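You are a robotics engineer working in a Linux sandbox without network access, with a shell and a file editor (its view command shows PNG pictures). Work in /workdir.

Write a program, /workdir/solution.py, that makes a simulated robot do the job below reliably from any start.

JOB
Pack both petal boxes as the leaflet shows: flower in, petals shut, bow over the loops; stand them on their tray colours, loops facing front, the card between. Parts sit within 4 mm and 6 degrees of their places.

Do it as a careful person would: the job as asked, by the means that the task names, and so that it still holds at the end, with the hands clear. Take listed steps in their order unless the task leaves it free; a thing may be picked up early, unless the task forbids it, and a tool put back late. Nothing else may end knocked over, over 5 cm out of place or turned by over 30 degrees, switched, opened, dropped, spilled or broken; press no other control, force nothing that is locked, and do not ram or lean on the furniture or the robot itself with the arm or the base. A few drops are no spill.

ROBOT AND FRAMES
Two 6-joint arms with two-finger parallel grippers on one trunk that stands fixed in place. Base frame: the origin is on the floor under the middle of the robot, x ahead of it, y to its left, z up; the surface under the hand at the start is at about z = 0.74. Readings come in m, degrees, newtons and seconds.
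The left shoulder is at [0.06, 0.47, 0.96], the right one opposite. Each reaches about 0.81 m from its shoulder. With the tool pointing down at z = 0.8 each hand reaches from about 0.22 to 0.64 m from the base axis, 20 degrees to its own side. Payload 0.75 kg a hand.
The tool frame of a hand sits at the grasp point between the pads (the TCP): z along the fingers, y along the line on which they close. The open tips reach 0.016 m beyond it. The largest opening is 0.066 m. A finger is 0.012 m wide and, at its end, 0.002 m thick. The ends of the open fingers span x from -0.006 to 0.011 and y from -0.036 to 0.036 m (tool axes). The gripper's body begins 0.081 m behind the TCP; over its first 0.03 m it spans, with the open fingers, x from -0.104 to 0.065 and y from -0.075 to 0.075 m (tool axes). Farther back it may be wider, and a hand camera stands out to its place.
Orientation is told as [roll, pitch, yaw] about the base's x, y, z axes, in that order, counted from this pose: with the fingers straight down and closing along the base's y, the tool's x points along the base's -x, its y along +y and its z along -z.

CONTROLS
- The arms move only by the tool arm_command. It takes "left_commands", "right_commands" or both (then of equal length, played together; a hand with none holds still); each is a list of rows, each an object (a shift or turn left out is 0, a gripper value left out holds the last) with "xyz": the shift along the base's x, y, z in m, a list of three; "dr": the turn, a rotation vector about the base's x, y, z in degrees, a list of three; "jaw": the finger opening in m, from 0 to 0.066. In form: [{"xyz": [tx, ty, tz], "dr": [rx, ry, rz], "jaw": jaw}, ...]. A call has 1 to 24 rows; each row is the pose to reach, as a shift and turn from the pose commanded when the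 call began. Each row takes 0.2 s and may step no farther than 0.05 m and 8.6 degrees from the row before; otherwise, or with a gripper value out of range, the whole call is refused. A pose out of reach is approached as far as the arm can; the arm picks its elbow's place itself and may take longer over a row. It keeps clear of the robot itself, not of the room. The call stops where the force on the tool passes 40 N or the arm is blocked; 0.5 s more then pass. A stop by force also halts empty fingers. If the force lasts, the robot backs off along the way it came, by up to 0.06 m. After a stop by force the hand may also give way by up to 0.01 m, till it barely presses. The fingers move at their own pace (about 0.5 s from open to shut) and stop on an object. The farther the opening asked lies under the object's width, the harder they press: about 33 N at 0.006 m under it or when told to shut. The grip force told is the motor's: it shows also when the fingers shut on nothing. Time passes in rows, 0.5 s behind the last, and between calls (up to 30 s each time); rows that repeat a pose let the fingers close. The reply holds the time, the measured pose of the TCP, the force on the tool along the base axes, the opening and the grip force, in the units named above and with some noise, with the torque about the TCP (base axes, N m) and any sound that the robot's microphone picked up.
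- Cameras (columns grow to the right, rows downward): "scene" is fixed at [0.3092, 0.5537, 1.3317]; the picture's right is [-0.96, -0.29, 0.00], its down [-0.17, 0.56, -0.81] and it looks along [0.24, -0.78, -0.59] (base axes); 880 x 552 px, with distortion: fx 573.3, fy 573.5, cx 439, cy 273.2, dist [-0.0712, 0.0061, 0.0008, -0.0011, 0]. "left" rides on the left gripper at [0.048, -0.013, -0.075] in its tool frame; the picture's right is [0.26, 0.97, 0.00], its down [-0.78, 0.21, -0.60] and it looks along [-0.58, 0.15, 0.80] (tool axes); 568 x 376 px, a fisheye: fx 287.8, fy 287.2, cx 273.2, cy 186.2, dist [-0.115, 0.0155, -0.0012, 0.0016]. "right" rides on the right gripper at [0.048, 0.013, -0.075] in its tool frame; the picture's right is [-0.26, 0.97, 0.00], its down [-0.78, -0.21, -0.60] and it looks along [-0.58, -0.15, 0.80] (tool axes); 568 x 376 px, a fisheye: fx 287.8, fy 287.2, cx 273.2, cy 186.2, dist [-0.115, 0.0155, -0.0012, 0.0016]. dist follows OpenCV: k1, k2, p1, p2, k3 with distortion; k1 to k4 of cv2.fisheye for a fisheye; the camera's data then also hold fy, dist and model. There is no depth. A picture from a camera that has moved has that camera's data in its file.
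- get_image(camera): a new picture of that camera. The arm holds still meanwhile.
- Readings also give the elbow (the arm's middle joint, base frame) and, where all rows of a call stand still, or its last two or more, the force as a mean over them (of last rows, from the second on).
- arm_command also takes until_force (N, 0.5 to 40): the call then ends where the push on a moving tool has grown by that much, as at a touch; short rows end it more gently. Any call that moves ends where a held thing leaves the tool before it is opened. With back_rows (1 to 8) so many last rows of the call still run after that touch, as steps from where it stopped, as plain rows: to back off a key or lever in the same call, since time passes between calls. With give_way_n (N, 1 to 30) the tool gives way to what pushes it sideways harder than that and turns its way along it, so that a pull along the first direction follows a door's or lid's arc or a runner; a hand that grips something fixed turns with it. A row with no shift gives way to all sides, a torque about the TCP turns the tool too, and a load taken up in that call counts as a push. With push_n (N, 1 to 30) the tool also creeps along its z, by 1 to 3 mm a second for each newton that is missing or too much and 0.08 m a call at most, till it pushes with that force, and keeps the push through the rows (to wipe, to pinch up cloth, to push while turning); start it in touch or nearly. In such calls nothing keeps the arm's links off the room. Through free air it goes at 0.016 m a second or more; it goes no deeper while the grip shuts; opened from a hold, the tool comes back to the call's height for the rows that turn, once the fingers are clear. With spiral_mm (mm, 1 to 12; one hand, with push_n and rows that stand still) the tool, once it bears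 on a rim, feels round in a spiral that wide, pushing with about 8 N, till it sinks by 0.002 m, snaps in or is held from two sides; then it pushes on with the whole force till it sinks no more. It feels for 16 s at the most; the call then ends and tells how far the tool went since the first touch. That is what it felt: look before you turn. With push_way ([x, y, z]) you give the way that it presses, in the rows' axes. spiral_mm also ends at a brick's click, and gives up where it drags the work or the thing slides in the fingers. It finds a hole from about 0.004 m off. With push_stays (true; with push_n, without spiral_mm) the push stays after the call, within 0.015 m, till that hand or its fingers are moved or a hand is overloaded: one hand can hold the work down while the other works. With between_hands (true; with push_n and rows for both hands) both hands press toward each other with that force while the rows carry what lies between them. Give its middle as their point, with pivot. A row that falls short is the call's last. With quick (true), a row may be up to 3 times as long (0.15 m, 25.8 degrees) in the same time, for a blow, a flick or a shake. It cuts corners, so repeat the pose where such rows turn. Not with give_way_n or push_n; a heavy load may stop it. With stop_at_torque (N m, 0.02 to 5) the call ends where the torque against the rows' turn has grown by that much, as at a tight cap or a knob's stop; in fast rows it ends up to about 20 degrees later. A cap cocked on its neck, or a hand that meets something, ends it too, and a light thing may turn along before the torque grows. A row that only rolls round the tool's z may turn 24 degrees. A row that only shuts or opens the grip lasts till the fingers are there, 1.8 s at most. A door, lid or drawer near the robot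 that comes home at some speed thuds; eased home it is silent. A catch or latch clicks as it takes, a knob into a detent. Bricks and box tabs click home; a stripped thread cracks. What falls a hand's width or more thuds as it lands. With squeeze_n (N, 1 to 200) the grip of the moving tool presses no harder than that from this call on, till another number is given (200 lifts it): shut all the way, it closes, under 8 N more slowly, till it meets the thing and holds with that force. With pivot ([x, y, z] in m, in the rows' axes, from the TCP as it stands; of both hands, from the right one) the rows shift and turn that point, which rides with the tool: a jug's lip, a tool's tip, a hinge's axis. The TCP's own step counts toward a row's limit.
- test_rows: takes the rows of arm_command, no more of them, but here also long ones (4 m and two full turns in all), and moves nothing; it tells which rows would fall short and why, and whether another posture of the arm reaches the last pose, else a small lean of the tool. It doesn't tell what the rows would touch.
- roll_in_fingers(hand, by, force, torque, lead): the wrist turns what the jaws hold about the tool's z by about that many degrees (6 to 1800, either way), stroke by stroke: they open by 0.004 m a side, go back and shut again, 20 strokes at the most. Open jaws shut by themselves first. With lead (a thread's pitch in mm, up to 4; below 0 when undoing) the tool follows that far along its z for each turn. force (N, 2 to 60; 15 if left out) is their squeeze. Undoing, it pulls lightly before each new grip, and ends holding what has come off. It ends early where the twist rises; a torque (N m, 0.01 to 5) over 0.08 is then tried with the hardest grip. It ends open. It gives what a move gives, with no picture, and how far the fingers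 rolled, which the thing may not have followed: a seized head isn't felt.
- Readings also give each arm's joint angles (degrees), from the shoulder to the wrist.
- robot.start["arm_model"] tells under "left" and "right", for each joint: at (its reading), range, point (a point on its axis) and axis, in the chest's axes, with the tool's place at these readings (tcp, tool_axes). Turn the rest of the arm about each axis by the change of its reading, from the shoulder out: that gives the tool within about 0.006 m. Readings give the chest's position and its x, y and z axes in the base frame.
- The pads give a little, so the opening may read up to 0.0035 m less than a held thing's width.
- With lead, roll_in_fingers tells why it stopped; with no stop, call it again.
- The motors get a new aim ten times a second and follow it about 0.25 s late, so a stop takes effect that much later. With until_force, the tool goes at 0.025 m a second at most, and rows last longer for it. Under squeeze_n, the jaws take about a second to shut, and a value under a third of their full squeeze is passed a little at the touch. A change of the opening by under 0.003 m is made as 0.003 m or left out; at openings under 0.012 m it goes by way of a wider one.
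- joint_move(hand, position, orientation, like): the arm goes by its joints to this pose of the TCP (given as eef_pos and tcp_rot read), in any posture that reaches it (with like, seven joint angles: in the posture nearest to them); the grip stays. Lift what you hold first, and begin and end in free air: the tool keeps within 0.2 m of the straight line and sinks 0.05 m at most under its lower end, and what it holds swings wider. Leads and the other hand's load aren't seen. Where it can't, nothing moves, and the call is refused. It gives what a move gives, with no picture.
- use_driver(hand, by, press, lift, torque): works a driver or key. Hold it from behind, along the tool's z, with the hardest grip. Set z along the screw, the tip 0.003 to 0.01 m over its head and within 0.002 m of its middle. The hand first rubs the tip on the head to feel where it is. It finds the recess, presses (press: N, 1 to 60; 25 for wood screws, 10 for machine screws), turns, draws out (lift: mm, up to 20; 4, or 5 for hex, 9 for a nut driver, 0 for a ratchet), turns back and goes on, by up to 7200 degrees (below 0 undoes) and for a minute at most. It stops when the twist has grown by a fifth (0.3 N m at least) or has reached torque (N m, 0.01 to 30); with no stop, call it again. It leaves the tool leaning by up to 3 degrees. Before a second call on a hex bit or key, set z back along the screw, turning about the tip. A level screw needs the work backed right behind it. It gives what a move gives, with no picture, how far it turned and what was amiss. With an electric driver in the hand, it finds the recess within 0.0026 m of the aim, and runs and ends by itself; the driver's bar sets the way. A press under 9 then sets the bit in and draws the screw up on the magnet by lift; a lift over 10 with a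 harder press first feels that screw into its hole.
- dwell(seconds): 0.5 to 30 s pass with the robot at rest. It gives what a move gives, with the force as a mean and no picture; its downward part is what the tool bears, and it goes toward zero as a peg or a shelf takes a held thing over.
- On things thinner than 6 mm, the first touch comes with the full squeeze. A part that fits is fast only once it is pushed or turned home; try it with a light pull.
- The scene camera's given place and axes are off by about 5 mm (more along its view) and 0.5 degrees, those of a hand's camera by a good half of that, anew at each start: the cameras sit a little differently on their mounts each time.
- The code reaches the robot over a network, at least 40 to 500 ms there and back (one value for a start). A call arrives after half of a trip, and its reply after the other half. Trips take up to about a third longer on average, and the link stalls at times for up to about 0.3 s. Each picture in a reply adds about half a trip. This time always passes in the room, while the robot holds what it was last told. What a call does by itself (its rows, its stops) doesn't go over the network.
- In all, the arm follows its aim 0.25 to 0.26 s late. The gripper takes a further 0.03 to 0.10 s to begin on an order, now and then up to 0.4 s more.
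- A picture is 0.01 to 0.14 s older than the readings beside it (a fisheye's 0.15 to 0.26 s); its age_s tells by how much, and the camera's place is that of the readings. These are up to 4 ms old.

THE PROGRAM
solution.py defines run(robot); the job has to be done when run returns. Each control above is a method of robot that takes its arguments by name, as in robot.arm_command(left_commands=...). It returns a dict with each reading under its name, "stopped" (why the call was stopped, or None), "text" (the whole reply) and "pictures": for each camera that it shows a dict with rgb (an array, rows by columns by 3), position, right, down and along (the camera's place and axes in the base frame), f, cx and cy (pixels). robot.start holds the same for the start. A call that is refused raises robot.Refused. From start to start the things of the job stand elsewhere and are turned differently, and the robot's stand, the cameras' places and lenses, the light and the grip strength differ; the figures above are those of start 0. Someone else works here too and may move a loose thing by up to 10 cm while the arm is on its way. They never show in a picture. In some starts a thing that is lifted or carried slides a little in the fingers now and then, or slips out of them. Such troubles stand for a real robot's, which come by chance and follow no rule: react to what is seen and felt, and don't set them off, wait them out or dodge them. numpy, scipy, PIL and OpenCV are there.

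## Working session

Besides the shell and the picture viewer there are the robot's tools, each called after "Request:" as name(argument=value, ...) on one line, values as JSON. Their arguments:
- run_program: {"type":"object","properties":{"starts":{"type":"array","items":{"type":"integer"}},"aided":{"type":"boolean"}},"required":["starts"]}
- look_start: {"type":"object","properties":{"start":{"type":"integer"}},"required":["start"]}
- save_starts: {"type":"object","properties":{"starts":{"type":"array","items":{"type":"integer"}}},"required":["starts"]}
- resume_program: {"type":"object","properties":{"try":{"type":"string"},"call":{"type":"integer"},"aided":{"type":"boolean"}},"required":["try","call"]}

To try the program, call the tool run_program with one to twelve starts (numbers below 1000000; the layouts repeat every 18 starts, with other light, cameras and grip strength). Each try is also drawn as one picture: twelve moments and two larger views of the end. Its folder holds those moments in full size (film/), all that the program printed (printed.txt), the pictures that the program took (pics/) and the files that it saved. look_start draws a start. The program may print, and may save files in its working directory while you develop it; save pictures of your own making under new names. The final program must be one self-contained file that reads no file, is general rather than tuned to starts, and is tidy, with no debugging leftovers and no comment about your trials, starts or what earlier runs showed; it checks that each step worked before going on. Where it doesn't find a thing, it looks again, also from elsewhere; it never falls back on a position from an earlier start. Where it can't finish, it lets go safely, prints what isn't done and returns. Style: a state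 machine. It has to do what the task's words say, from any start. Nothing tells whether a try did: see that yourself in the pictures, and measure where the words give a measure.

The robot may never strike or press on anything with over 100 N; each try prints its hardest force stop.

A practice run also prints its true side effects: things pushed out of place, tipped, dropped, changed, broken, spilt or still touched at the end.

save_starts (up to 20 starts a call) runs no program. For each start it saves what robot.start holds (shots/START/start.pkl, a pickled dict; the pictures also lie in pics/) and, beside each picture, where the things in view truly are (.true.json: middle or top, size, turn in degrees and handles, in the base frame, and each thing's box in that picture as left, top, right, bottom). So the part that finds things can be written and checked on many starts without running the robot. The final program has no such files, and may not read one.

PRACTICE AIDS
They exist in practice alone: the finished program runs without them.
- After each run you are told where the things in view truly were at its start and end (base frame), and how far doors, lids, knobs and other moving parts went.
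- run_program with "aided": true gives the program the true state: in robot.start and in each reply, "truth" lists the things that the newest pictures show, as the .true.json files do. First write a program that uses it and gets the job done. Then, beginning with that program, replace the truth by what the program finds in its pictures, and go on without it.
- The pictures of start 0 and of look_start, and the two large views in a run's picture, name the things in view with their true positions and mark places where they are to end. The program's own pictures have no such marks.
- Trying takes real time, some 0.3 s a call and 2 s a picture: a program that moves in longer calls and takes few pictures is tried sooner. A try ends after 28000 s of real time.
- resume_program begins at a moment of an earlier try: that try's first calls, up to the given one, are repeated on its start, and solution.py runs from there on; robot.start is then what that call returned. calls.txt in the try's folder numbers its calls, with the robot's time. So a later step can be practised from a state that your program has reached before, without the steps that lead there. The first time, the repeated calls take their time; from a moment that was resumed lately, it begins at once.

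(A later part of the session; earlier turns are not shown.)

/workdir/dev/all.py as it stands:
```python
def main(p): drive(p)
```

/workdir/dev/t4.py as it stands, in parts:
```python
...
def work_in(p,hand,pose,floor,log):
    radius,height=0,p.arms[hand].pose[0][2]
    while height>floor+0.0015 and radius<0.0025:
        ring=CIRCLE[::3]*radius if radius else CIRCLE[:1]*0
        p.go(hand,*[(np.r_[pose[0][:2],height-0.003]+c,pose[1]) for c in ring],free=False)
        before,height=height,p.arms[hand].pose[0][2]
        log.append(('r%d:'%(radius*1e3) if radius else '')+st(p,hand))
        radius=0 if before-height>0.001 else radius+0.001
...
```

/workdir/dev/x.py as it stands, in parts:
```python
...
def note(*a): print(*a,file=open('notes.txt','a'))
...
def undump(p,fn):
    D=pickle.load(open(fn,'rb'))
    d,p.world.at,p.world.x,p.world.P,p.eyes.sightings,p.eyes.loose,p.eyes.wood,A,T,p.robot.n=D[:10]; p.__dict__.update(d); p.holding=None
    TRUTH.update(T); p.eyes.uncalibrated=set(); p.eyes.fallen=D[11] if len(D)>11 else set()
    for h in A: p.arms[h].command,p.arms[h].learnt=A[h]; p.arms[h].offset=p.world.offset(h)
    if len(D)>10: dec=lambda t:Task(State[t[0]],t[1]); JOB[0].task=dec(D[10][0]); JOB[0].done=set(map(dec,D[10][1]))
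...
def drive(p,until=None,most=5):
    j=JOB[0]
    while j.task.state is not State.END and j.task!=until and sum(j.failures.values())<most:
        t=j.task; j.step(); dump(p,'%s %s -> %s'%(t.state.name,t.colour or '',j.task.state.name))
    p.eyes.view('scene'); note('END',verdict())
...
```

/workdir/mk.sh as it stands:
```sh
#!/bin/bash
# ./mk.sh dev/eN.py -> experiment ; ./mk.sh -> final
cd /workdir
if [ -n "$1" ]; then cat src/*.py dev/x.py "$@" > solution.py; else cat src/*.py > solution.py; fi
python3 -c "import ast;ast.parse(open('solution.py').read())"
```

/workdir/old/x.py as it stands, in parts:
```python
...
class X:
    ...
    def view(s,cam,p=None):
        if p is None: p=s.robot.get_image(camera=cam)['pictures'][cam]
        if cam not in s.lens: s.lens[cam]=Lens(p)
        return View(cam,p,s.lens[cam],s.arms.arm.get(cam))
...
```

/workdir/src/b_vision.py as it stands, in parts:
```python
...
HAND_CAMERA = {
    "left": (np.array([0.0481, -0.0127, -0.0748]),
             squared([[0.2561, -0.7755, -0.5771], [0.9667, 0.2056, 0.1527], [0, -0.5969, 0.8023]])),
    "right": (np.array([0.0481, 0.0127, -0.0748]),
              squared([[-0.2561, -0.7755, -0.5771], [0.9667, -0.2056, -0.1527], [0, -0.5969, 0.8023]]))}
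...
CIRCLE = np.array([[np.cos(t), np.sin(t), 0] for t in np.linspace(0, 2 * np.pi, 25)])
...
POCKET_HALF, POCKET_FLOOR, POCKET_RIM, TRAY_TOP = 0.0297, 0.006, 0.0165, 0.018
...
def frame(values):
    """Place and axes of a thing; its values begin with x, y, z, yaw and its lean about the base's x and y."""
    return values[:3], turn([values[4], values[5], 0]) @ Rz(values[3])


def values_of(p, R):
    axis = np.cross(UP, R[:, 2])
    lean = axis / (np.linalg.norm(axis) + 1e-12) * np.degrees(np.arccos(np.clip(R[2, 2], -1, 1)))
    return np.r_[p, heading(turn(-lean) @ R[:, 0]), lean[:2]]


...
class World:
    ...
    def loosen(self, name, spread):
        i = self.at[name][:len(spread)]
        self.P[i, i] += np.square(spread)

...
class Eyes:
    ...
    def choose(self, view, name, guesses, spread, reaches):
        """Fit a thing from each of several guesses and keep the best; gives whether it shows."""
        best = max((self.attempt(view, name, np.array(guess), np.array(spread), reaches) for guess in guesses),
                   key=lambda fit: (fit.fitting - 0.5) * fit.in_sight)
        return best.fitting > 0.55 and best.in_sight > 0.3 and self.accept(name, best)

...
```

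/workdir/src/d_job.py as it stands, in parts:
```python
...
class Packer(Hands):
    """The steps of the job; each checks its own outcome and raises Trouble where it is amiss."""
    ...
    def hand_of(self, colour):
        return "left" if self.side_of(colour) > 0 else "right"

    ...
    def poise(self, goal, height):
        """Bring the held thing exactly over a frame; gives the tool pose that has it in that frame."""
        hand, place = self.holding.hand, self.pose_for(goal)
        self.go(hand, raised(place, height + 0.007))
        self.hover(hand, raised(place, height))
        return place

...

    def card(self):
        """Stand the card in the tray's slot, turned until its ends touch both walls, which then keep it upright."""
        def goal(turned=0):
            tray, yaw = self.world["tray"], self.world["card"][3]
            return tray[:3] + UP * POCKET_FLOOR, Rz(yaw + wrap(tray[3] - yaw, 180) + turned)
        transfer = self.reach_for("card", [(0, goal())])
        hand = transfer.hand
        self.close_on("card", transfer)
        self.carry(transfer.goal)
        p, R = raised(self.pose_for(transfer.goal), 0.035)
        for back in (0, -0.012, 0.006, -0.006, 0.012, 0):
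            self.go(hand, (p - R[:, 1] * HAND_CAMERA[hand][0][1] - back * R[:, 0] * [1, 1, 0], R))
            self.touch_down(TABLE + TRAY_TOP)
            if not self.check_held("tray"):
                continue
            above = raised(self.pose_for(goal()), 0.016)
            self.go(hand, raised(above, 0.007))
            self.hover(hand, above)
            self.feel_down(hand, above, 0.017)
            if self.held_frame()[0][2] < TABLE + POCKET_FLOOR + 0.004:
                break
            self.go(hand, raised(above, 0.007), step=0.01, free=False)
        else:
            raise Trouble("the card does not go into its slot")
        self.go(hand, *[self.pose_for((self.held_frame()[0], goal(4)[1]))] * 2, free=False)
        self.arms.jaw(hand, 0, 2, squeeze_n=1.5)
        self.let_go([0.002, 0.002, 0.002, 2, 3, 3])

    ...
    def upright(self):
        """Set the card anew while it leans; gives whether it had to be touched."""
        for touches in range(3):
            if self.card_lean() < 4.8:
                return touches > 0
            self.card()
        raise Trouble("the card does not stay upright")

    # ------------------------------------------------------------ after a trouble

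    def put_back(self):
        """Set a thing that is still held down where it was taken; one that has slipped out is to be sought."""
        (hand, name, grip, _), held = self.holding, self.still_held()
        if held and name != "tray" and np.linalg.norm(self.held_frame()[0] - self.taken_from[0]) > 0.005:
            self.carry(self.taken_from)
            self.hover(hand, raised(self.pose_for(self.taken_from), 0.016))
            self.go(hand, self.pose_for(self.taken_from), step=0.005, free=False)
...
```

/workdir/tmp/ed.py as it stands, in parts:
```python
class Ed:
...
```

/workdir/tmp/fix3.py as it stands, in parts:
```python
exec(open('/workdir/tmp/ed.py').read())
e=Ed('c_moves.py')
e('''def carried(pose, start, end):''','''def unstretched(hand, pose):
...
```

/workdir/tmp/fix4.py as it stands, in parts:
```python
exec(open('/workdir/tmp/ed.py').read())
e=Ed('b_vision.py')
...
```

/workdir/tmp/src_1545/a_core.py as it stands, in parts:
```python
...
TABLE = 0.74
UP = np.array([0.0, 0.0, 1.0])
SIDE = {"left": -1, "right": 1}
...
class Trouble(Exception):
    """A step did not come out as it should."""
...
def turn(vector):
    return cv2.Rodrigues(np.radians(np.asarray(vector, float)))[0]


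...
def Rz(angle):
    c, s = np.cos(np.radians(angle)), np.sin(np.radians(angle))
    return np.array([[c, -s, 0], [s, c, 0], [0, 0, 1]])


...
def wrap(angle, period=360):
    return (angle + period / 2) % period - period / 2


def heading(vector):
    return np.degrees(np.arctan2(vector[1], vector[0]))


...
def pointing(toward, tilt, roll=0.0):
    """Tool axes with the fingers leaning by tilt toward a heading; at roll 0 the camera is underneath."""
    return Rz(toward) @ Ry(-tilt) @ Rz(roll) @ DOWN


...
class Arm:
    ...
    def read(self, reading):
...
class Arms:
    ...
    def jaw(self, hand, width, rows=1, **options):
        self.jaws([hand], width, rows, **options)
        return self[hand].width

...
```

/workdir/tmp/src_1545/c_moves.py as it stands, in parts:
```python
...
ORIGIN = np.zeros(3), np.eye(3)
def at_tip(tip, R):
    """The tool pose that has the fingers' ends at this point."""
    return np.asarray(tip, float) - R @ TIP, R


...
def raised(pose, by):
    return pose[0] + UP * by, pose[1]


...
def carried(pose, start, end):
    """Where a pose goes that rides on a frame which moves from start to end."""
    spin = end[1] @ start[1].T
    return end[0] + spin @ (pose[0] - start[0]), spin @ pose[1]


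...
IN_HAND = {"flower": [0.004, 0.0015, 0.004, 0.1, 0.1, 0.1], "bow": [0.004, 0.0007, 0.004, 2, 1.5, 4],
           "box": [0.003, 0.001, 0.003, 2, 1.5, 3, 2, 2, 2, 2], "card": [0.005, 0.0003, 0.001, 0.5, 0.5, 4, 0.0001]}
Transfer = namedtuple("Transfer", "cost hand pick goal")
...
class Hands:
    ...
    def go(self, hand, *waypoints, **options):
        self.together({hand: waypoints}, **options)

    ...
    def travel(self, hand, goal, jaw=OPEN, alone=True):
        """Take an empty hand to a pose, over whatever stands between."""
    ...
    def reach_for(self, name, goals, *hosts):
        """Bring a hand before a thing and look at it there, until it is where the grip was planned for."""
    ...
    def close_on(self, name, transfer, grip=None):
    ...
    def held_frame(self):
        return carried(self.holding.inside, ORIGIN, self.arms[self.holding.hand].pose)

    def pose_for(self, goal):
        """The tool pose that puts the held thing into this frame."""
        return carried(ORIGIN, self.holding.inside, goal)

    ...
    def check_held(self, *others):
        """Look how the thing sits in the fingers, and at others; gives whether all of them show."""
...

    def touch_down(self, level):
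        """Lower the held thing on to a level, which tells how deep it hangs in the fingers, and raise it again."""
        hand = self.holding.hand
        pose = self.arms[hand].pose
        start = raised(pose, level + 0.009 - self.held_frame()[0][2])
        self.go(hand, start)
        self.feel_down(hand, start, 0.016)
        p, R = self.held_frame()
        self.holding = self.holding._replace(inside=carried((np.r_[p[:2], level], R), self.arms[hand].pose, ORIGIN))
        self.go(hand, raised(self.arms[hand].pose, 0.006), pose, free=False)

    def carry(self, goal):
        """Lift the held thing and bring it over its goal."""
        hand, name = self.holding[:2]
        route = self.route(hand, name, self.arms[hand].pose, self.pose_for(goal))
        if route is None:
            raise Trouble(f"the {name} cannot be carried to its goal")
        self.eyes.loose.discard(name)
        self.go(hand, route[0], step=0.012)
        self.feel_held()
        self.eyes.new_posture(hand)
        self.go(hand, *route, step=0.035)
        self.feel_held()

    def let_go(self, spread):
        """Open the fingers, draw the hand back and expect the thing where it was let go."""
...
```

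```bash
cd /workdir && grep '^==' runs/077_start200/notes.txt | tail -8; grep -n "CIRCLE" src/*.py | head; sed -n 245,330p src/b_vision.py; sed -n 625,645p src/b_vision.py; grep -n "POCKET_RIM =\|TRAY_TOP\b" src/b_vision.py | head
```

```text
== call 329 t 553 real 614 BOW pink -> SEAT
== call 329 t 553 real 614 SEAT  -> STAND
== call 384 t 634 real 763 STAND  -> CARD
== call 486 t 745 real 994 CARD  -> UPRIGHT
== call 490 t 754 real 1008 UPRIGHT  -> TIGHTEN
== call 534 t 812 real 1120 TIGHTEN  -> CHECK
== call 538 t 822 real 1133 CHECK  -> FINISH
== call 544 t 832 real 1145 FINISH  -> END
src/b_vision.py:202:CIRCLE = np.array([[np.cos(t), np.sin(t), 0] for t in np.linspace(0, 2 * np.pi, 25)])
src/b_vision.py:207:    rings = [(CIRCLE * radius + UP * z) / 1000 for radius, z in profile]
src/b_vision.py:226:                     strip(RING + CIRCLE[:, ::-1] * 0.0139, RING + CIRCLE[:, ::-1] * 0.0073)])
src/b_vision.py:243:    out = (1 - CIRCLE[::2, :1]) / 2
src/b_vision.py:244:    rise = UP * (0.0065 + 0.0058 * CIRCLE[::2, 1:2] * (0.55 + 0.75 * out))
src/b_vision.py:248:    knots = [strip(CIRCLE[::3] * 0.0038 + [x, 0, 0.006], np.tile([x, 0, 0.006], (9, 1))) for x in (-0.008, 0.008)]
    near, far = (np.array(a) + out * (np.array(b) - a) + rise
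                 for a, b in (([0.009, 0.002, 0], [0.0265, 0.009, 0]), ([0.0055, 0.008, 0], [0.0195, 0.0205, 0])))
    parts += [strip(near * [i, j, 1], far * [i, j, 1], 3) for i in (-1, 1) for j in (-1, 1)]
    knots = [strip(CIRCLE[::3] * 0.0038 + [x, 0, 0.006], np.tile([x, 0, 0.006], (9, 1))) for x in (-0.008, 0.008)]
    return placed(joined(parts + knots), 0, 1.02 * np.eye(3))      # blur makes it look a little larger


def card_shape(sunk):
    """As much of the card as stands above this height."""
    corners = np.array([[0.035, 0, sunk], [0.035, 0, 0.05], [-0.035, 0, 0.05], [-0.035, 0, sunk], [0.035, 0, sunk]])
    front, back = corners + [0, 0.0005, 0], corners - [0, 0.0005, 0]
    return joined([panel(front[:4], 24), panel(back[:4], 24), strip(front, back)])


def hollow(x, half, floor, rim, eye):
    """As much of the floor of a hollow in the tray as shows from the eye."""
    eye, half = eye - [x, 0, 0], np.array(half)
    seen = eye[:2] + (np.array([-half, half]) - eye[:2]) * (eye[2] - floor) / (eye[2] - rim)
    (x0, y0), (x1, y1) = np.clip(seen, -half, half)
    return panel([[x + a, b, floor] for a, b in ((x0, y0), (x1, y0), (x1, y1), (x0, y1))])


POCKET_AT = {"green": -0.09, "pink": 0.09}      # along the tray's x
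POCKET_HALF, POCKET_FLOOR, POCKET_RIM, TRAY_TOP = 0.0297, 0.006, 0.0165, 0.018
TRAY_HALF = 0.1325, 0.041
TRAY, HOLDER = block(*TRAY_HALF, 0, TRAY_TOP), block(0.05, 0.03, 0, 0.02)
SLOT = panel([[0.036 * i, 0.0015 * j, POCKET_RIM] for i, j in ((1, 1), (-1, 1), (-1, -1), (1, -1))])
BOW = bow_shape()
FLOWERS = {"rose": round_shape((10, 1), (16, 7), (18.6, 15), (17, 23), (10, 29), (0, 30)),
           "peony": round_shape((12.3, 1), (18, 7), (16.4, 13), (9.2, 19), (0, 21.5))}

ROUGH = {"flower": 0.0015}      # by how much a kind of thing differs from its shape


def frame(values):
    """Place and axes of a thing; its values begin with x, y, z, yaw and its lean about the base's x and y."""
    return values[:3], turn([values[4], values[5], 0]) @ Rz(values[3])


def values_of(p, R):
    axis = np.cross(UP, R[:, 2])
    lean = axis / (np.linalg.norm(axis) + 1e-12) * np.degrees(np.arccos(np.clip(R[2, 2], -1, 1)))
    return np.r_[p, heading(turn(-lean) @ R[:, 0]), lean[:2]]


def kind_of(name):
    return "flower" if name in FLOWERS else name.split()[-1]


def sees_slot(tray, eye):
    p, R = frame(tray)
    return np.linalg.norm(eye - p) < 0.26 and abs((eye - p) @ R[:, 1]) < 0.4 * (eye - p)[2]


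def looks_of(name, values, eye):
    """The coloured parts of a thing, as {colour: shape}.

    A box's further values are its petals' angles; the card's is the depth to which it is sunk in a slot.
    """
    kind, (p, R) = kind_of(name), frame(values)
    if kind == "tray":
        parts = {colour + " felt": hollow(x, [POCKET_HALF] * 2, POCKET_FLOOR, POCKET_RIM, R.T @ (eye - p))
                 for colour, x in POCKET_AT.items()}
        parts["slot"] = SLOT
    elif kind == "box":
        parts = {name.split()[0]: box_shape(values[6:])}
    elif kind == "card":
        parts = {"grey": card_shape(values[6])}
    else:
        parts = {"bow": BOW} if kind == "bow" else {name: FLOWERS[name]}
    return {colour: placed(shape, p, R) for colour, shape in parts.items()}


# ---------------------------------------------------------------- the fingers, seen by their own camera

# The corners of a finger's end in the tool frame, with y counted from its pad.
FINGER = np.array([[8.79, 0, 15.9], [-1.34, 0, 15.88], [-22.31, 5.33, -48],
                   [9.07, 1.86, 14.13], [20.41, 23.05, -39.5]]) / 1000


def finger_edges(width):
    """Points on the outlines of both fingers, their tangents, and a point inside the finger for each."""
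    lines = ((*FINGER[0:2], np.linspace(0.25, 0.75, 5)), (*FINGER[1:3], np.linspace(0.06, 0.6, 16)),
             (*FINGER[3:5], np.linspace(0.06, 0.7, 16)))
    side = np.array([0, width / 2, 0])
    points = np.vstack([a + (b - a) * t[:, None] for a, b, t in lines]) + side
        fitting = (np.abs(r) < close).sum() / max(sum(pair[3] for pair in pairs.values()), 12)
        return Fit(self.x + gain @ change, (P + P.T) / 2, fitting, max(shares.values()), float(change @ prior @ change))


BOWS = ("first bow", "second bow")
THINGS = ("green box", "pink box", "tray", *BOWS, "rose", "peony", "card")


def lying(name, fallen=False):
    """The values of a thing as it is laid out, and how far they may differ where only a search has placed it.

    A thing that has fallen may lie on or against another.
    """
    kind = kind_of(name)
    more = {"box": [FLAT] * 4, "card": [0.012]}.get(kind, [])
    height, lean, petals = (0.012, 0.2 if kind == "flower" else 8, 6) if fallen else (0.0003, 0.2, 1.5)
    return (np.r_[0, 0, TABLE + 0.008 * (kind == "card"), 0, 0, 0, more],
            np.r_[0.03, 0.03, height, 0.1 if kind == "flower" else 10, lean, lean,
                  [petals if kind == "box" else 0.0003] * len(more)])


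268:POCKET_HALF, POCKET_FLOOR, POCKET_RIM, TRAY_TOP = 0.0297, 0.006, 0.0165, 0.018
270:TRAY, HOLDER = block(*TRAY_HALF, 0, TRAY_TOP), block(0.05, 0.03, 0, 0.02)
```

```bash
cd /workdir && cp -r src tmp/src_1640 && cat > tmp/e.py <<'EOF'
exec(open('/workdir/tmp/ed.py').read())
e=Ed('c_moves.py')
e('''"card": [0.005, 0.0003, 0.001, 0.5, 0.5, 4, 0.0001]}''','''"card": [0.006, 0.0003, 0.0007, 0.5, 0.5, 0.8, 0.0001]}''')
s=open('/workdir/src/c_moves.py').read()
a=s.index('    def touch_down('); b=s.index('    def carry(')
s=s[:a]+'''    def work_in(self, pose, depth):
        """Lower the held thing from a tool pose by this depth; where it sticks, the hand circles ever wider."""
        hand = self.holding.hand
        radius, height = 0, self.arms[hand].pose[0][2]
        while height > pose[0][2] - depth and radius < 0.0025:
            ring = CIRCLE[::3] * radius if radius else [0]
            self.go(hand, *[(np.r_[pose[0][:2], height - 0.003] + shift, pose[1]) for shift in ring], free=False)
            before, height = height, self.arms[hand].pose[0][2]
            radius = 0 if before - height > 0.001 else radius + 0.001

'''+s[b:]
open('/workdir/src/c_moves.py','w').write(s)
s=open('/workdir/src/d_job.py').read()
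a=s.index('    def card(self):'); b=s.index('    # ------------------------------------------------------------ after a trouble')
s=s[:a]+'''    def level_card(self, where):
        """Stand the held card in a frame on the tray's top and grip it anew; it then sits level in the fingers."""
        hand, R, normal = self.holding.hand, self.pose_for(where)[1], where[1][:, 1]
        R = turn(np.degrees(np.cross(R[:, 1], normal * np.sign(normal @ R[:, 1])))) @ R
        pose = at_tip(where[0] + UP * 0.044 - R[:, 2] * 0.009 / R[2, 2], R)
        self.go(hand, raised(pose, 0.012))
        self.go(hand, pose, pose, step=0.004, free=False)
        self.arms.jaw(hand, 0.012)
        self.arms.jaw(hand, 0)
        self.holding = self.holding._replace(inside=carried(where, self.arms[hand].pose, ORIGIN))
        self.go(hand, raised(pose, 0.006), raised(pose, 0.022), free=False)

    def card(self):
        """Stand the card in the tray's slot, turned until its ends touch both walls, which then keep it upright."""
        def goal(along=0.0, turned=0):
            tray, yaw = self.world["tray"], self.world["card"][3]
            axes = Rz(yaw + wrap(tray[3] - yaw, 180) + turned)
            return tray[:3] + axes @ [along, 0, POCKET_FLOOR], axes
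        transfer = self.reach_for("card", [(0, goal())])
        hand = transfer.hand
        self.close_on("card", transfer)
        self.carry(transfer.goal)
        beside = UP * (TRAY_TOP - POCKET_FLOOR) - self.pose_for(goal())[1][:, 1] * [1, 1, 0] * HAND_CAMERA[hand][0][1]
        for along in (0, 0.0015, -0.0015, 0, 0.0025, -0.0025):
            p, axes = goal(5 * along)
            self.level_card((p + beside, axes))
            if self.check_held("tray"):
                above = raised(self.poise(goal(along), 0.016), 0.016)
                self.work_in(above, 0.0145)
                if self.held_frame()[0][2] < TABLE + POCKET_FLOOR + 0.003:
                    break
                self.go(hand, raised(above, 0.012), step=0.01, free=False)
            self.world.loosen("tray", [0.002, 0.002, 0, 1])
        else:
            raise Trouble("the card does not go into its slot")
        self.go(hand, *[self.pose_for((self.held_frame()[0], goal(turned=4)[1]))] * 2, free=False)
        self.arms.jaw(hand, 0, 2, squeeze_n=1.5)
        self.let_go([0.002, 0.002, 0.002, 2, 3, 3])

    def see_card(self, hand, pose, turns):
        """Look at the card, which may be turned in its slot in these ways; gives its upward axis in the tray's axes."""
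        self.travel(hand, pose)
        middle, axes = frame(self.world["tray"])
        guesses = []
        for leant in (axes @ turn(vector) for vector in turns):
            lift = 0.035 * abs(leant[2, 0])
            foot = middle + UP * (POCKET_RIM + lift) - leant[:, 2] * (POCKET_RIM - POCKET_FLOOR)
            guesses.append([*values_of(foot, leant), TRAY_TOP - POCKET_FLOOR - lift])
        spread = [0.002, 0.002, 0.0005, 1.5, 3, 3, 0.0005]
        if not self.eyes.choose(self.eyes.view(hand), "card", guesses, spread, (12, 8, 5, 3, 3)):
            raise Trouble("the card does not stand in its slot")
        return np.degrees(np.arcsin(frame(self.world["card"])[1][:, 2] @ axes))

    def card_upright(self):
        """Look at the card's face, whether a corner has stayed out of the slot, and along it, whether it leans."""
        hand, (middle, axes) = self.hand_of("pink"), frame(self.world["tray"])
        ahead = wrap(heading(axes[:, 1]), 180)
        before = at_tip(middle + Rz(ahead) @ [-0.06, 0, 0.096], pointing(ahead, 0))
        if abs(self.see_card(hand, before, [[0, angle, 0] for angle in (-10, -5, 0, 5, 10)])[0]) > 4:
            return False
        p, R = at_tip(middle + UP * 0.096, pointing(ahead - 90 * SIDE[hand], 0))
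        over = p - R[:, 1] * HAND_CAMERA[hand][0][1], R
        return abs(self.see_card(hand, over, [[angle, 0, 0] for angle in (-8, -4, 0, 4, 8)])[1]) < 4.8

    def upright(self):
        """Set the card anew while it is not upright; gives whether it had to be touched."""
        for touches in range(3):
            if self.card_upright():
                return touches > 0
            self.card()
        raise Trouble("the card does not stay upright")

'''+s[b:]
open('/workdir/src/d_job.py','w').write(s)
EOF
python3 tmp/e.py && awk 'length>120{print FILENAME": "FNR}' src/*.py
cat >> dev/x.py <<'EOF'
_sc=Packer.see_card
def _sc2(p,hand,pose,turns):
    r=_sc(p,hand,pose,turns); k=TRUTH.get('greeting card')
    note('  CARD c%d'%p.robot.n,np.round(r[:2],1),np.round(p.world['card'][:3]*1e3,1),k and (k['centre'],k['yaw'],k['tilt'])); return r
Packer.see_card=_sc2
_wi=Packer.work_in
def _wi2(p,pose,depth):
    _wi(p,pose,depth); k=TRUTH.get('greeting card')
    note('  WORK c%d'%p.robot.n,p.holding.name,'held z %.1f'%(p.held_frame()[0][2]*1e3-740),k and (k['centre'],k['yaw'],k['tilt']))
Packer.work_in=_wi2
EOF
cat > dev/t5.py <<'EOF'
def main(p):
    undump(p,'/workdir/runs/077_start200/s486.pkl'); drive(p)
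EOF
./mk.sh dev/t5.py
```

```text
(no output)
```

Request:
resume_program(try="077_start200", call=486, aided=true)

```text
start 200: the program ran to its end; ended at 892 s after 98 calls; force stops 0; side effects: none; picture: runs/080_start200/film.png
truly, at the start (base frame, m): wooden favour tray middle [0.494, -0.03, 0.749], turned -90.0 degrees; green favour box middle [0.343, 0.115, 0.74], turned 18.0 degrees; yellow wax rose middle [0.437, 0.32, 0.755], turned 142.0 degrees; ribbon bow middle [0.369, 0.027, 0.746], turned -159.0 degrees; pink favour box middle [0.303, -0.093, 0.74], turned 171.0 degrees; purple wax peony middle [0.377, -0.043, 0.75], turned 18.0 degrees; ribbon bow middle [0.287, -0.26, 0.746], turned -86.0 degrees; greeting card middle [0.477, -0.262, 0.773], turned -110.0 degrees; pink box front loop petal middle [0.36, -0.102, 0.757], turned to 72.1 degrees (shut 0.0, open 70.0); pink box left petal middle [0.296, -0.143, 0.752], turned to 72.2 degrees (shut 0.0, open 70.0); green box front loop petal middle [0.288, 0.097, 0.757], turned to 72.1 degrees (shut 0.0, open 70.0); green box back loop petal middle [0.397, 0.132, 0.757], turned to 72.1 degrees (shut 0.0, open 70.0); green box left petal middle [0.327, 0.163, 0.752], turned to 72.2 degrees (shut 0.0, open 70.0); green box right petal middle [0.358, 0.067, 0.752], turned to 72.2 degrees (shut 0.0, open 70.0); card holder middle [0.477, -0.262, 0.75], turned -110.0 degrees; pink box back loop petal middle [0.247, -0.085, 0.757], turned to 72.1 degrees (shut 0.0, open 70.0)
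truly, at the end (base frame, m): wooden favour tray middle [0.334, -0.001, 0.749], turned -88.0 degrees; green favour box middle [0.33, 0.089, 0.746], turned -174.0 degrees; yellow wax rose middle [0.33, 0.09, 0.762], turned 61.0 degrees; ribbon bow middle [0.331, 0.089, 0.81], turned 6.0 degrees; pink favour box middle [0.337, -0.091, 0.746], turned -2.0 degrees; purple wax peony middle [0.337, -0.09, 0.757], turned 73.0 degrees; ribbon bow middle [0.338, -0.091, 0.81], turned -2.0 degrees; greeting card middle [0.334, -0.002, 0.771], turned -87.0 degrees; green wax tablet middle [0.359, 0.575, 0.785], turned -90.0 degrees; brass finial middle [0.239, 0.58, 0.755], turned -90.0 degrees; pink wax tablet middle [0.439, 0.575, 0.785], turned -90.0 degrees; yellow wax tablet middle [0.359, 0.655, 0.785], turned -90.0 degrees; tablet holder middle [0.399, 0.615, 0.75], turned -90.0 degrees; blue wax tablet middle [0.439, 0.655, 0.785], turned -90.0 degrees; card holder middle [0.48, -0.263, 0.75], turned -110.0 degrees; pink box right petal middle [0.336, -0.118, 0.772], turned to 4.8 degrees (shut 0.0, open 70.0)
truly, parts that move: pink box front loop petal turns from 0 (shut) to 70 (open) degrees: 72.1 at the start, -0 to 72.1 on the way, -0 at the end; pink box left petal turns from 0 (shut) to 70 (open) degrees: 72.2 at the start, -0 to 72.2 on the way, 5.1 at the end; green box front loop petal turns from 0 (shut) to 70 (open) degrees: 72.1 at the start, -0 to 72.1 on the way, -0 at the end; green box back loop petal turns from 0 (shut) to 70 (open) degrees: 72.1 at the start, -0 to 72.1 on the way, -0 at the end; green box left petal turns from 0 (shut) to 70 (open) degrees: 72.2 at the start, -0 to 72.2 on the way, 5.1 at the end; green box right petal turns from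 0 (shut) to 70 (open) degrees: 72.2 at the start, -0 to 72.2 on the way, 5.6 at the end; pink box back loop petal turns from 0 (shut) to 70 (open) degrees: 72.1 at the start, -0 to 72.1 on the way, -0 at the end; pink box right petal turns from 0 (shut) to 70 (open) degrees: 5.6 at the start, -0 to 10.3 on the way, 4.8 at the end
```

```bash
cd /workdir && grep -E "card|CARD|WORK|==|END|!!" runs/080_start200/notes.txt | cut -c1-260
```

```text
  c489 r card: fit 94 sight 100 sur 2 [334.3  -3.2 752.2 -88.5  -9.1   3.    0. ] true [335  -1 777] yaw -88.0 tilt 10.0 
  c489 r card: fit 89 sight 100 sur 5 [333.8  -2.5 749.2 -89.5  -7.7   4.4   0. ] true [335  -1 777] yaw -88.0 tilt 10.0 
  c489 r card: fit 80 sight 100 sur 7 [334.6  -1.3 746.  -89.5  -6.9   0.9   0. ] true [335  -1 777] yaw -88.0 tilt 10.0 
  c489 r card: fit 78 sight 100 sur 12 [334.1  -0.1 749.1 -89.6  -4.    3.6   0. ] true [335  -1 777] yaw -88.0 tilt 10.0 
  c489 r card: fit 44 sight 100 sur 6 [334.    1.5 752.2 -88.    3.9   1.5   0. ] true [335  -1 777] yaw -88.0 tilt 10.0 
  CARD c489 [-9.   3.1] [334.3  -3.2 752.2] ([0.335, -0.001, 0.777], -88.0, 10)
  c493 l card: fit 93 sight 100 sur 6 [334.   -3.3 752.3 -87.9  -9.1   0.7   0. ] true [335  -1 777] yaw -88.0 tilt 10.0 
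  c505 l card: fit 98 sight 59 sur 3 [-19.2   0.2 -48.6  -0.1  -0.3  10.2  -0. ] true [347   8 806] yaw -89.0 tilt 1.0 
  WORK c513 card held z 5.7 ([0.333, -0.001, 0.772], -89.0, 0)
  c522 r card: fit 99 sight 100 sur 12 [334.3  -1.4 752.  -88.7  -1.9   0.1   0. ] true [333  -1 771] yaw -87.0 tilt 0.0 
  c522 r card: fit 97 sight 100 sur 5 [333.8  -0.8 748.9 -88.5  -1.4   3.1   0. ] true [333  -1 771] yaw -87.0 tilt 0.0 
  c522 r card: fit 99 sight 100 sur 6 [333.1  -0.4 746.  -88.2  -0.9   5.9   0. ] true [333  -1 771] yaw -87.0 tilt 0.0 
  c522 r card: fit 99 sight 100 sur 7 [333.7   0.8 749.  -87.8   0.1   3.1   0. ] true [333  -1 771] yaw -87.0 tilt 0.0 
  c522 r card: fit 99 sight 100 sur 14 [334.1   1.9 752.1 -87.6   0.9   0.3   0. ] true [333  -1 771] yaw -87.0 tilt 0.0 
  CARD c522 [-0.8  5.9] [333.1  -0.4 746. ] ([0.333, -0.001, 0.771], -87.0, 0)
  c525 r card: fit 100 sight 100 sur 5 [331.5  -0.6 746.1 -87.7   1.7   2.7   0. ] true [333  -1 771] yaw -87.0 tilt 0.0 
  c525 r card: fit 97 sight 100 sur 2 [332.3  -0.5 746.  -88.    1.5   2.    0. ] true [333  -1 771] yaw -87.0 tilt 0.0 
  c525 r card: fit 73 sight 100 sur 2 [333.5  -0.3 746.  -87.    0.    0.4   0. ] true [333  -1 771] yaw -87.0 tilt 0.0 
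  c525 r card: fit 97 sight 100 sur 4 [334.1  -0.4 746.  -86.7   0.7  -0.8   0. ] true [333  -1 771] yaw -87.0 tilt 0.0 
  c525 r card: fit 93 sight 100 sur 9 [334.8  -0.4 746.1 -86.7   0.5  -1.1   0. ] true [333  -1 771] yaw -87.0 tilt 0.0 
  CARD c525 [1.8 2.7] [331.5  -0.6 746.1] ([0.333, -0.001, 0.771], -87.0, 0)
== call 525 t 808 real 249 UPRIGHT  -> TIGHTEN
  G c540 t833 g [10.7 11.1] true [-0.0, 10.0, -0.0, 11.0] yaw -176.0 -175.8 tray [0.333, -0.001] -88.0 hand [334.9  90.3 784.3] card 0 fl [0. 1.]
  G c542 t835 p [10.1  9.4] true [-0.0, 10.2, -0.0, 9.2] yaw 0.0 179.8 tray [0.333, -0.001] -88.0 hand [341.7 -90.8 784.2] card 0 fl [0. 1.]
  G c556 t851 g [4.8 4.9] true [-0.0, 4.7, -0.0, 5.0] yaw -174.0 -173.4 tray [0.334, -0.001] -88.0 hand [333.9  90.2 784.4] card 0 fl [0. 0.]
  G c558 t853 p [5.9 3.4] true [-0.0, 6.2, -0.0, 3.7] yaw -2.0 177.7 tray [0.334, -0.001] -88.0 hand [340.3 -90.4 784.5] card 0 fl [1. 1.]
  G c567 t864 g [5.2 5.6] true [-0.0, 5.1, -0.0, 5.6] yaw -174.0 -173.6 tray [0.334, -0.001] -88.0 hand [335.   88.4 785.1] card 0 fl [0. 1.]
  G c569 t865 p [4.5 4.9] true [-0.0, 4.8, -0.0, 5.1] yaw -2.0 177.7 tray [0.334, -0.001] -88.0 hand [341.5 -91.5 783.9] card 0 fl [0. 1.]
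== call 570 t 868 real 345 TIGHTEN  -> CHECK
  c574 r card: fit 98 sight 100 sur 12 [334.4  -1.9 752.  -88.5  -2.   -0.1   0. ] true [334  -2 771] yaw -87.0 tilt 0.0 
  c574 r card: fit 99 sight 100 sur 4 [333.8  -1.5 749.  -88.2  -1.4   2.4   0. ] true [334  -2 771] yaw -87.0 tilt 0.0 
  c574 r card: fit 90 sight 100 sur 2 [333.5  -1.1 746.  -87.6  -0.7   3.8   0. ] true [334  -2 771] yaw -87.0 tilt 0.0 
  c574 r card: fit 99 sight 100 sur 5 [333.7   0.3 749.  -87.3   0.5   3.    0. ] true [334  -2 771] yaw -87.0 tilt 0.0 
  c574 r card: fit 98 sight 100 sur 12 [334.1   1.4 752.1 -87.    1.4   0.4   0. ] true [334  -2 771] yaw -87.0 tilt 0.0 
  CARD c574 [0.6 2.9] [333.7   0.3 749. ] ([0.334, -0.002, 0.771], -87.0, 0)
  c577 r card: fit 93 sight 100 sur 4 [331.4  -1.3 746.1 -87.4   0.9   2.5   0. ] true [334  -2 771] yaw -87.0 tilt 0.0 
  c577 r card: fit 95 sight 100 sur 1 [332.1  -1.2 746.  -87.5   0.8   2.1   0. ] true [334  -2 771] yaw -87.0 tilt 0.0 
  c577 r card: fit 71 sight 100 sur 1 [333.3  -1.1 746.  -86.9   0.    0.1   0. ] true [334  -2 771] yaw -87.0 tilt 0.0 
  c577 r card: fit 95 sight 100 sur 3 [334.   -0.6 746.  -86.8  -0.6  -0.1   0. ] true [334  -2 771] yaw -87.0 tilt 0.0 
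  c577 r card: fit 100 sight 100 sur 7 [334.7  -1.2 746.1 -86.6   0.3  -1.2   0. ] true [334  -2 771] yaw -87.0 tilt 0.0 
  CARD c577 [ 0.2 -1.2] [334.7  -1.2 746.1] ([0.334, -0.002, 0.771], -87.0, 0)
== call 577 t 882 real 362 CHECK  -> FINISH
== call 583 t 892 real 372 FINISH  -> END
END tray [0.334, -0.001] -88 | g [0, -1] z6 yaw 4 tilt 0 [-0.0, 5.1, -0.0, 5.6] fl [-1, 0] z16 t0 bow [0, 1] z64 y0 t4 | p [0, 0] z6 yaw -4 tilt 0 [-0.0, 5.1, -0.0, 4.8] fl [-1, 0] z11 t0 bow [0, 1] z64 y0 t4 | card [1, 0] z31 y1 t0
```

```bash
cd /workdir && ./mk.sh dev/all.py
```

```text
(no output)
```

Request:
run_program(starts=[198,200,207,210,211,212,213,214,215,216,217,218], aided=true)

```text
start 198: the program ran to its end; ended at 802 s after 402 calls; force stops 0; side effects: none; picture: runs/081_start198/film.png
truly, at the start (base frame, m): wooden favour tray middle [0.557, -0.152, 0.749], turned -61.0 degrees; green favour box middle [0.342, 0.002, 0.74], turned -27.0 degrees; yellow wax rose middle [0.522, 0.126, 0.755], turned 118.0 degrees; ribbon bow middle [0.312, 0.101, 0.746], turned 142.0 degrees; pink favour box middle [0.367, -0.254, 0.74], turned -5.0 degrees; purple wax peony middle [0.341, -0.43, 0.75], turned 173.0 degrees; ribbon bow middle [0.454, -0.452, 0.746], turned 91.0 degrees; greeting card middle [0.631, -0.399, 0.773], turned -58.0 degrees; green box back loop petal middle [0.393, -0.024, 0.757], turned to 72.0 degrees (shut 0.0, open 70.0); green box front loop petal middle [0.292, 0.028, 0.757], turned to 72.0 degrees (shut 0.0, open 70.0); green box left petal middle [0.365, 0.047, 0.752], turned to 72.0 degrees (shut 0.0, open 70.0); green box right petal middle [0.319, -0.043, 0.752], turned to 72.0 degrees (shut 0.0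, open 70.0); pink box right petal middle [0.363, -0.304, 0.752], turned to 72.0 degrees (shut 0.0, open 70.0); pink box back loop petal middle [0.424, -0.259, 0.757], turned to 72.0 degrees (shut 0.0, open 70.0); pink box front loop petal middle [0.311, -0.249, 0.757], turned to 72.0 degrees (shut 0.0, open 70.0); pink box left petal middle [0.372, -0.204, 0.752], turned to 72.0 degrees (shut 0.0, open 70.0)
truly, at the end (base frame, m): wooden favour tray middle [0.34, 0.0, 0.749], turned -89.0 degrees; green favour box middle [0.339, 0.09, 0.746], turned -176.0 degrees; yellow wax rose middle [0.338, 0.089, 0.762], turned 34.0 degrees; ribbon bow middle [0.338, 0.089, 0.81], turned 4.0 degrees; pink favour box middle [0.341, -0.09, 0.746], turned 177.0 degrees; ribbon bow middle [0.34, -0.09, 0.81], turned 177.0 degrees; greeting card middle [0.34, 0.0, 0.771], turned -88.0 degrees; green wax tablet middle [0.409, 0.475, 0.785], turned -90.0 degrees; yellow wax tablet middle [0.409, 0.555, 0.785], turned -90.0 degrees; tablet holder middle [0.449, 0.515, 0.75], turned -90.0 degrees; pink box left petal middle [0.34, -0.117, 0.772], turned to 4.8 degrees (shut 0.0, open 70.0); green box right petal middle [0.337, 0.116, 0.772], turned to 5.7 degrees (shut 0.0, open 70.0); pink box back loop petal middle [0.32, -0.089, 0.779], turned to -0.0 degrees (shut 0.0, open 70.0); pink box front loop petal middle [0.362, -0.092, 0.779], turned to -0.0 degrees (shut 0.0, open 70.0); green box back loop petal middle [0.318, 0.088, 0.779], turned to -0.0 degrees (shut 0.0, open 70.0); card holder middle [0.63, -0.399, 0.75], turned -57.0 degrees
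truly, parts that move: green box back loop petal turns from 0 (shut) to 70 (open) degrees: 72 at the start, -0 to 72 on the way, -0 at the end; green box front loop petal turns from 0 (shut) to 70 (open) degrees: 72 at the start, -0 to 72 on the way, -0 at the end; green box left petal turns from 0 (shut) to 70 (open) degrees: 72 at the start, -0 to 84 on the way, 5 at the end; green box right petal turns from 0 (shut) to 70 (open) degrees: 72 at the start, -0 to 73 on the way, 5.7 at the end; pink box right petal turns from 0 (shut) to 70 (open) degrees: 72 at the start, -0 to 84 on the way, 4.8 at the end; pink box back loop petal turns from 0 (shut) to 70 (open) degrees: 72 at the start, -0 to 72 on the way, -0 at the end; pink box front loop petal turns from 0 (shut) to 70 (open) degrees: 72 at the start, -0 to 72 on the way, -0 at the end; pink box left petal turns from 0 (shut) to 70 (open) degrees: 72 at the start, -0 to 72.7 on the way, 4.8 at the end

start 200: the program ran to its end; ended at 718 s after 434 calls; force stops 0; side effects: none; picture: runs/081_start200/film.png
truly, at the start (base frame, m): wooden favour tray middle [0.494, -0.03, 0.749], turned -90.0 degrees; green favour box middle [0.343, 0.115, 0.74], turned 18.0 degrees; yellow wax rose middle [0.437, 0.32, 0.755], turned 142.0 degrees; ribbon bow middle [0.369, 0.027, 0.746], turned -159.0 degrees; pink favour box middle [0.303, -0.093, 0.74], turned 171.0 degrees; purple wax peony middle [0.377, -0.043, 0.75], turned 18.0 degrees; ribbon bow middle [0.287, -0.26, 0.746], turned -86.0 degrees; greeting card middle [0.477, -0.262, 0.773], turned -110.0 degrees; pink box front loop petal middle [0.36, -0.102, 0.757], turned to 72.1 degrees (shut 0.0, open 70.0); pink box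 left petal middle [0.296, -0.143, 0.752], turned to 72.2 degrees (shut 0.0, open 70.0); green box front loop petal middle [0.288, 0.097, 0.757], turned to 72.1 degrees (shut 0.0, open 70.0); green box back loop petal middle [0.397, 0.132, 0.757], turned to 72.1 degrees (shut 0.0, open 70.0); green box left petal middle [0.327, 0.163, 0.752], turned to 72.2 degrees (shut 0.0, open 70.0); green box right petal middle [0.358, 0.067, 0.752], turned to 72.2 degrees (shut 0.0, open 70.0); card holder middle [0.477, -0.262, 0.75], turned -110.0 degrees; pink box back loop petal middle [0.247, -0.085, 0.757], turned to 72.1 degrees (shut 0.0, open 70.0)
truly, at the end (base frame, m): wooden favour tray middle [0.337, 0.002, 0.749], turned -89.0 degrees; green favour box middle [0.336, 0.092, 0.746], turned -175.0 degrees; yellow wax rose middle [0.336, 0.091, 0.762], turned 90.0 degrees; ribbon bow middle [0.337, 0.092, 0.81], turned 5.0 degrees; pink favour box middle [0.338, -0.088, 0.746], turned -3.0 degrees; purple wax peony middle [0.338, -0.087, 0.757], turned 78.0 degrees; ribbon bow middle [0.337, -0.088, 0.81], turned -3.0 degrees; greeting card middle [0.337, 0.001, 0.771], turned -88.0 degrees; green wax tablet middle [0.359, 0.575, 0.785], turned -90.0 degrees; brass finial middle [0.239, 0.58, 0.755], turned -90.0 degrees; pink wax tablet middle [0.439, 0.575, 0.785], turned -90.0 degrees; yellow wax tablet middle [0.359, 0.655, 0.785], turned -90.0 degrees; tablet holder middle [0.399, 0.615, 0.75], turned -90.0 degrees; blue wax tablet middle [0.439, 0.655, 0.785], turned -90.0 degrees; card holder middle [0.478, -0.262, 0.75], turned -110.0 degrees; green box right petal middle [0.334, 0.118, 0.772], turned to 5.0 degrees (shut 0.0, open 70.0)
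truly, parts that move: pink box front loop petal turns from 0 (shut) to 70 (open) degrees: 72.1 at the start, -0 to 72.1 on the way, -0 at the end; pink box left petal turns from 0 (shut) to 70 (open) degrees: 72.2 at the start, -0 to 84 on the way, 4.8 at the end; green box front loop petal turns from 0 (shut) to 70 (open) degrees: 72.1 at the start, -0 to 72.1 on the way, -0 at the end; green box back loop petal turns from 0 (shut) to 70 (open) degrees: 72.1 at the start, -0 to 72.1 on the way, -0 at the end; green box left petal turns from 0 (shut) to 70 (open) degrees: 72.2 at the start, -0 to 84 on the way, 4.8 at the end; green box right petal turns from 0 (shut) to 70 (open) degrees: 72.2 at the start, -0 to 72.4 on the way, 5 at the end; pink box back loop petal turns from 0 (shut) to 70 (open) degrees: 72.1 at the start, -0 to 72.1 on the way, -0 at the end; pink box right petal turns from 0 (shut) to 70 (open) degrees: 72.2 at the start, -0 to 72.7 on the way, 5 at the end
CLEAR: the grip on the peony is 0 mm wide

start 207: the program ran to its end; ended at 710 s after 462 calls; force stops 0; side effects: none; picture: runs/081_start207/film.png
truly, at the start (base frame, m): wooden favour tray middle [0.51, -0.004, 0.749], turned -80.0 degrees; green favour box middle [0.374, -0.015, 0.74], turned 61.0 degrees; yellow wax rose middle [0.258, 0.172, 0.755], turned -19.0 degrees; ribbon bow middle [0.438, 0.282, 0.746], turned 169.0 degrees; pink favour box middle [0.398, -0.227, 0.74], turned 99.0 degrees; purple wax peony middle [0.394, -0.398, 0.75], turned -135.0 degrees; ribbon bow middle [0.259, -0.261, 0.746], turned 107.0 degrees; greeting card middle [0.519, -0.218, 0.773], turned -95.0 degrees; pink box front loop petal middle [0.407, -0.283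, 0.757], turned to 72.1 degrees (shut 0.0, open 70.0); pink box right petal middle [0.448, -0.219, 0.752], turned to 72.2 degrees (shut 0.0, open 70.0); card holder middle [0.519, -0.218, 0.75], turned -95.0 degrees; pink box left petal middle [0.348, -0.235, 0.752], turned to 72.2 degrees (shut 0.0, open 70.0); pink box back loop petal middle [0.389, -0.171, 0.757], turned to 72.1 degrees (shut 0.0, open 70.0); green box back loop petal middle [0.401, 0.035, 0.757], turned to 72.1 degrees (shut 0.0, open 70.0); green box left petal middle [0.33, 0.01, 0.752], turned to 72.2 degrees (shut 0.0, open 70.0); green box front loop petal middle [0.346, -0.065, 0.757], turned to 72.1 degrees (shut 0.0, open 70.0)
truly, at the end (base frame, m): wooden favour tray middle [0.333, -0.004, 0.749], turned -89.0 degrees; green favour box middle [0.332, 0.086, 0.746], turned -175.0 degrees; ribbon bow middle [0.33, 0.086, 0.81], turned 5.0 degrees; pink favour box middle [0.334, -0.094, 0.746], turned 177.0 degrees; ribbon bow middle [0.333, -0.094, 0.81], turned 177.0 degrees; greeting card middle [0.333, -0.004, 0.771], turned -88.0 degrees; green wax tablet middle [0.359, 0.575, 0.785], turned -90.0 degrees; brass finial middle [0.239, 0.58, 0.755], turned -90.0 degrees; yellow wax tablet middle [0.359, 0.655, 0.785], turned -90.0 degrees; tablet holder middle [0.399, 0.615, 0.75], turned -90.0 degrees; blue wax tablet middle [0.439, 0.655, 0.785], turned -90.0 degrees; green box right petal middle [0.329, 0.112, 0.772], turned to 5.1 degrees (shut 0.0, open 70.0); pink box left petal middle [0.333, -0.121, 0.772], turned to 5.2 degrees (shut 0.0, open 70.0); card holder middle [0.518, -0.218, 0.75], turned -96.0 degrees; green box back loop petal middle [0.31, 0.084, 0.779], turned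 to -0.0 degrees (shut 0.0, open 70.0); pink box back loop petal middle [0.313, -0.093, 0.779], turned to -0.0 degrees (shut 0.0, open 70.0)
truly, parts that move: pink box front loop petal turns from 0 (shut) to 70 (open) degrees: 72.1 at the start, -0 to 72.1 on the way, -0 at the end; pink box right petal turns from 0 (shut) to 70 (open) degrees: 72.2 at the start, -0 to 84 on the way, 4.6 at the end; pink box left petal turns from 0 (shut) to 70 (open) degrees: 72.2 at the start, -0 to 84 on the way, 5.2 at the end; pink box back loop petal turns from 0 (shut) to 70 (open) degrees: 72.1 at the start, -0 to 72.1 on the way, -0 at the end; green box back loop petal turns from 0 (shut) to 70 (open) degrees: 72.1 at the start, -0 to 72.1 on the way, -0 at the end; green box left petal turns from 0 (shut) to 70 (open) degrees: 72.2 at the start, -0 to 84 on the way, 4.8 at the end; green box front loop petal turns from 0 (shut) to 70 (open) degrees: 72.1 at the start, -0 to 72.1 on the way, -0 at the end; green box right petal turns from 0 (shut) to 70 (open) degrees: 72.2 at the start, -0 to 73.2 on the way, 5.1 at the end
FLOWER: the grip on the peony is 0 mm wide
FLOWER: a move was stopped: stopped in row 7 (right hand): the held thing left the tool; the commanded pose is now the measured one
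FLOWER: the grip on the peony is 48 mm wide

start 210: the program ran to its end; ended at 733 s after 418 calls; force stops 0; side effects: none; picture: runs/081_start210/film.png
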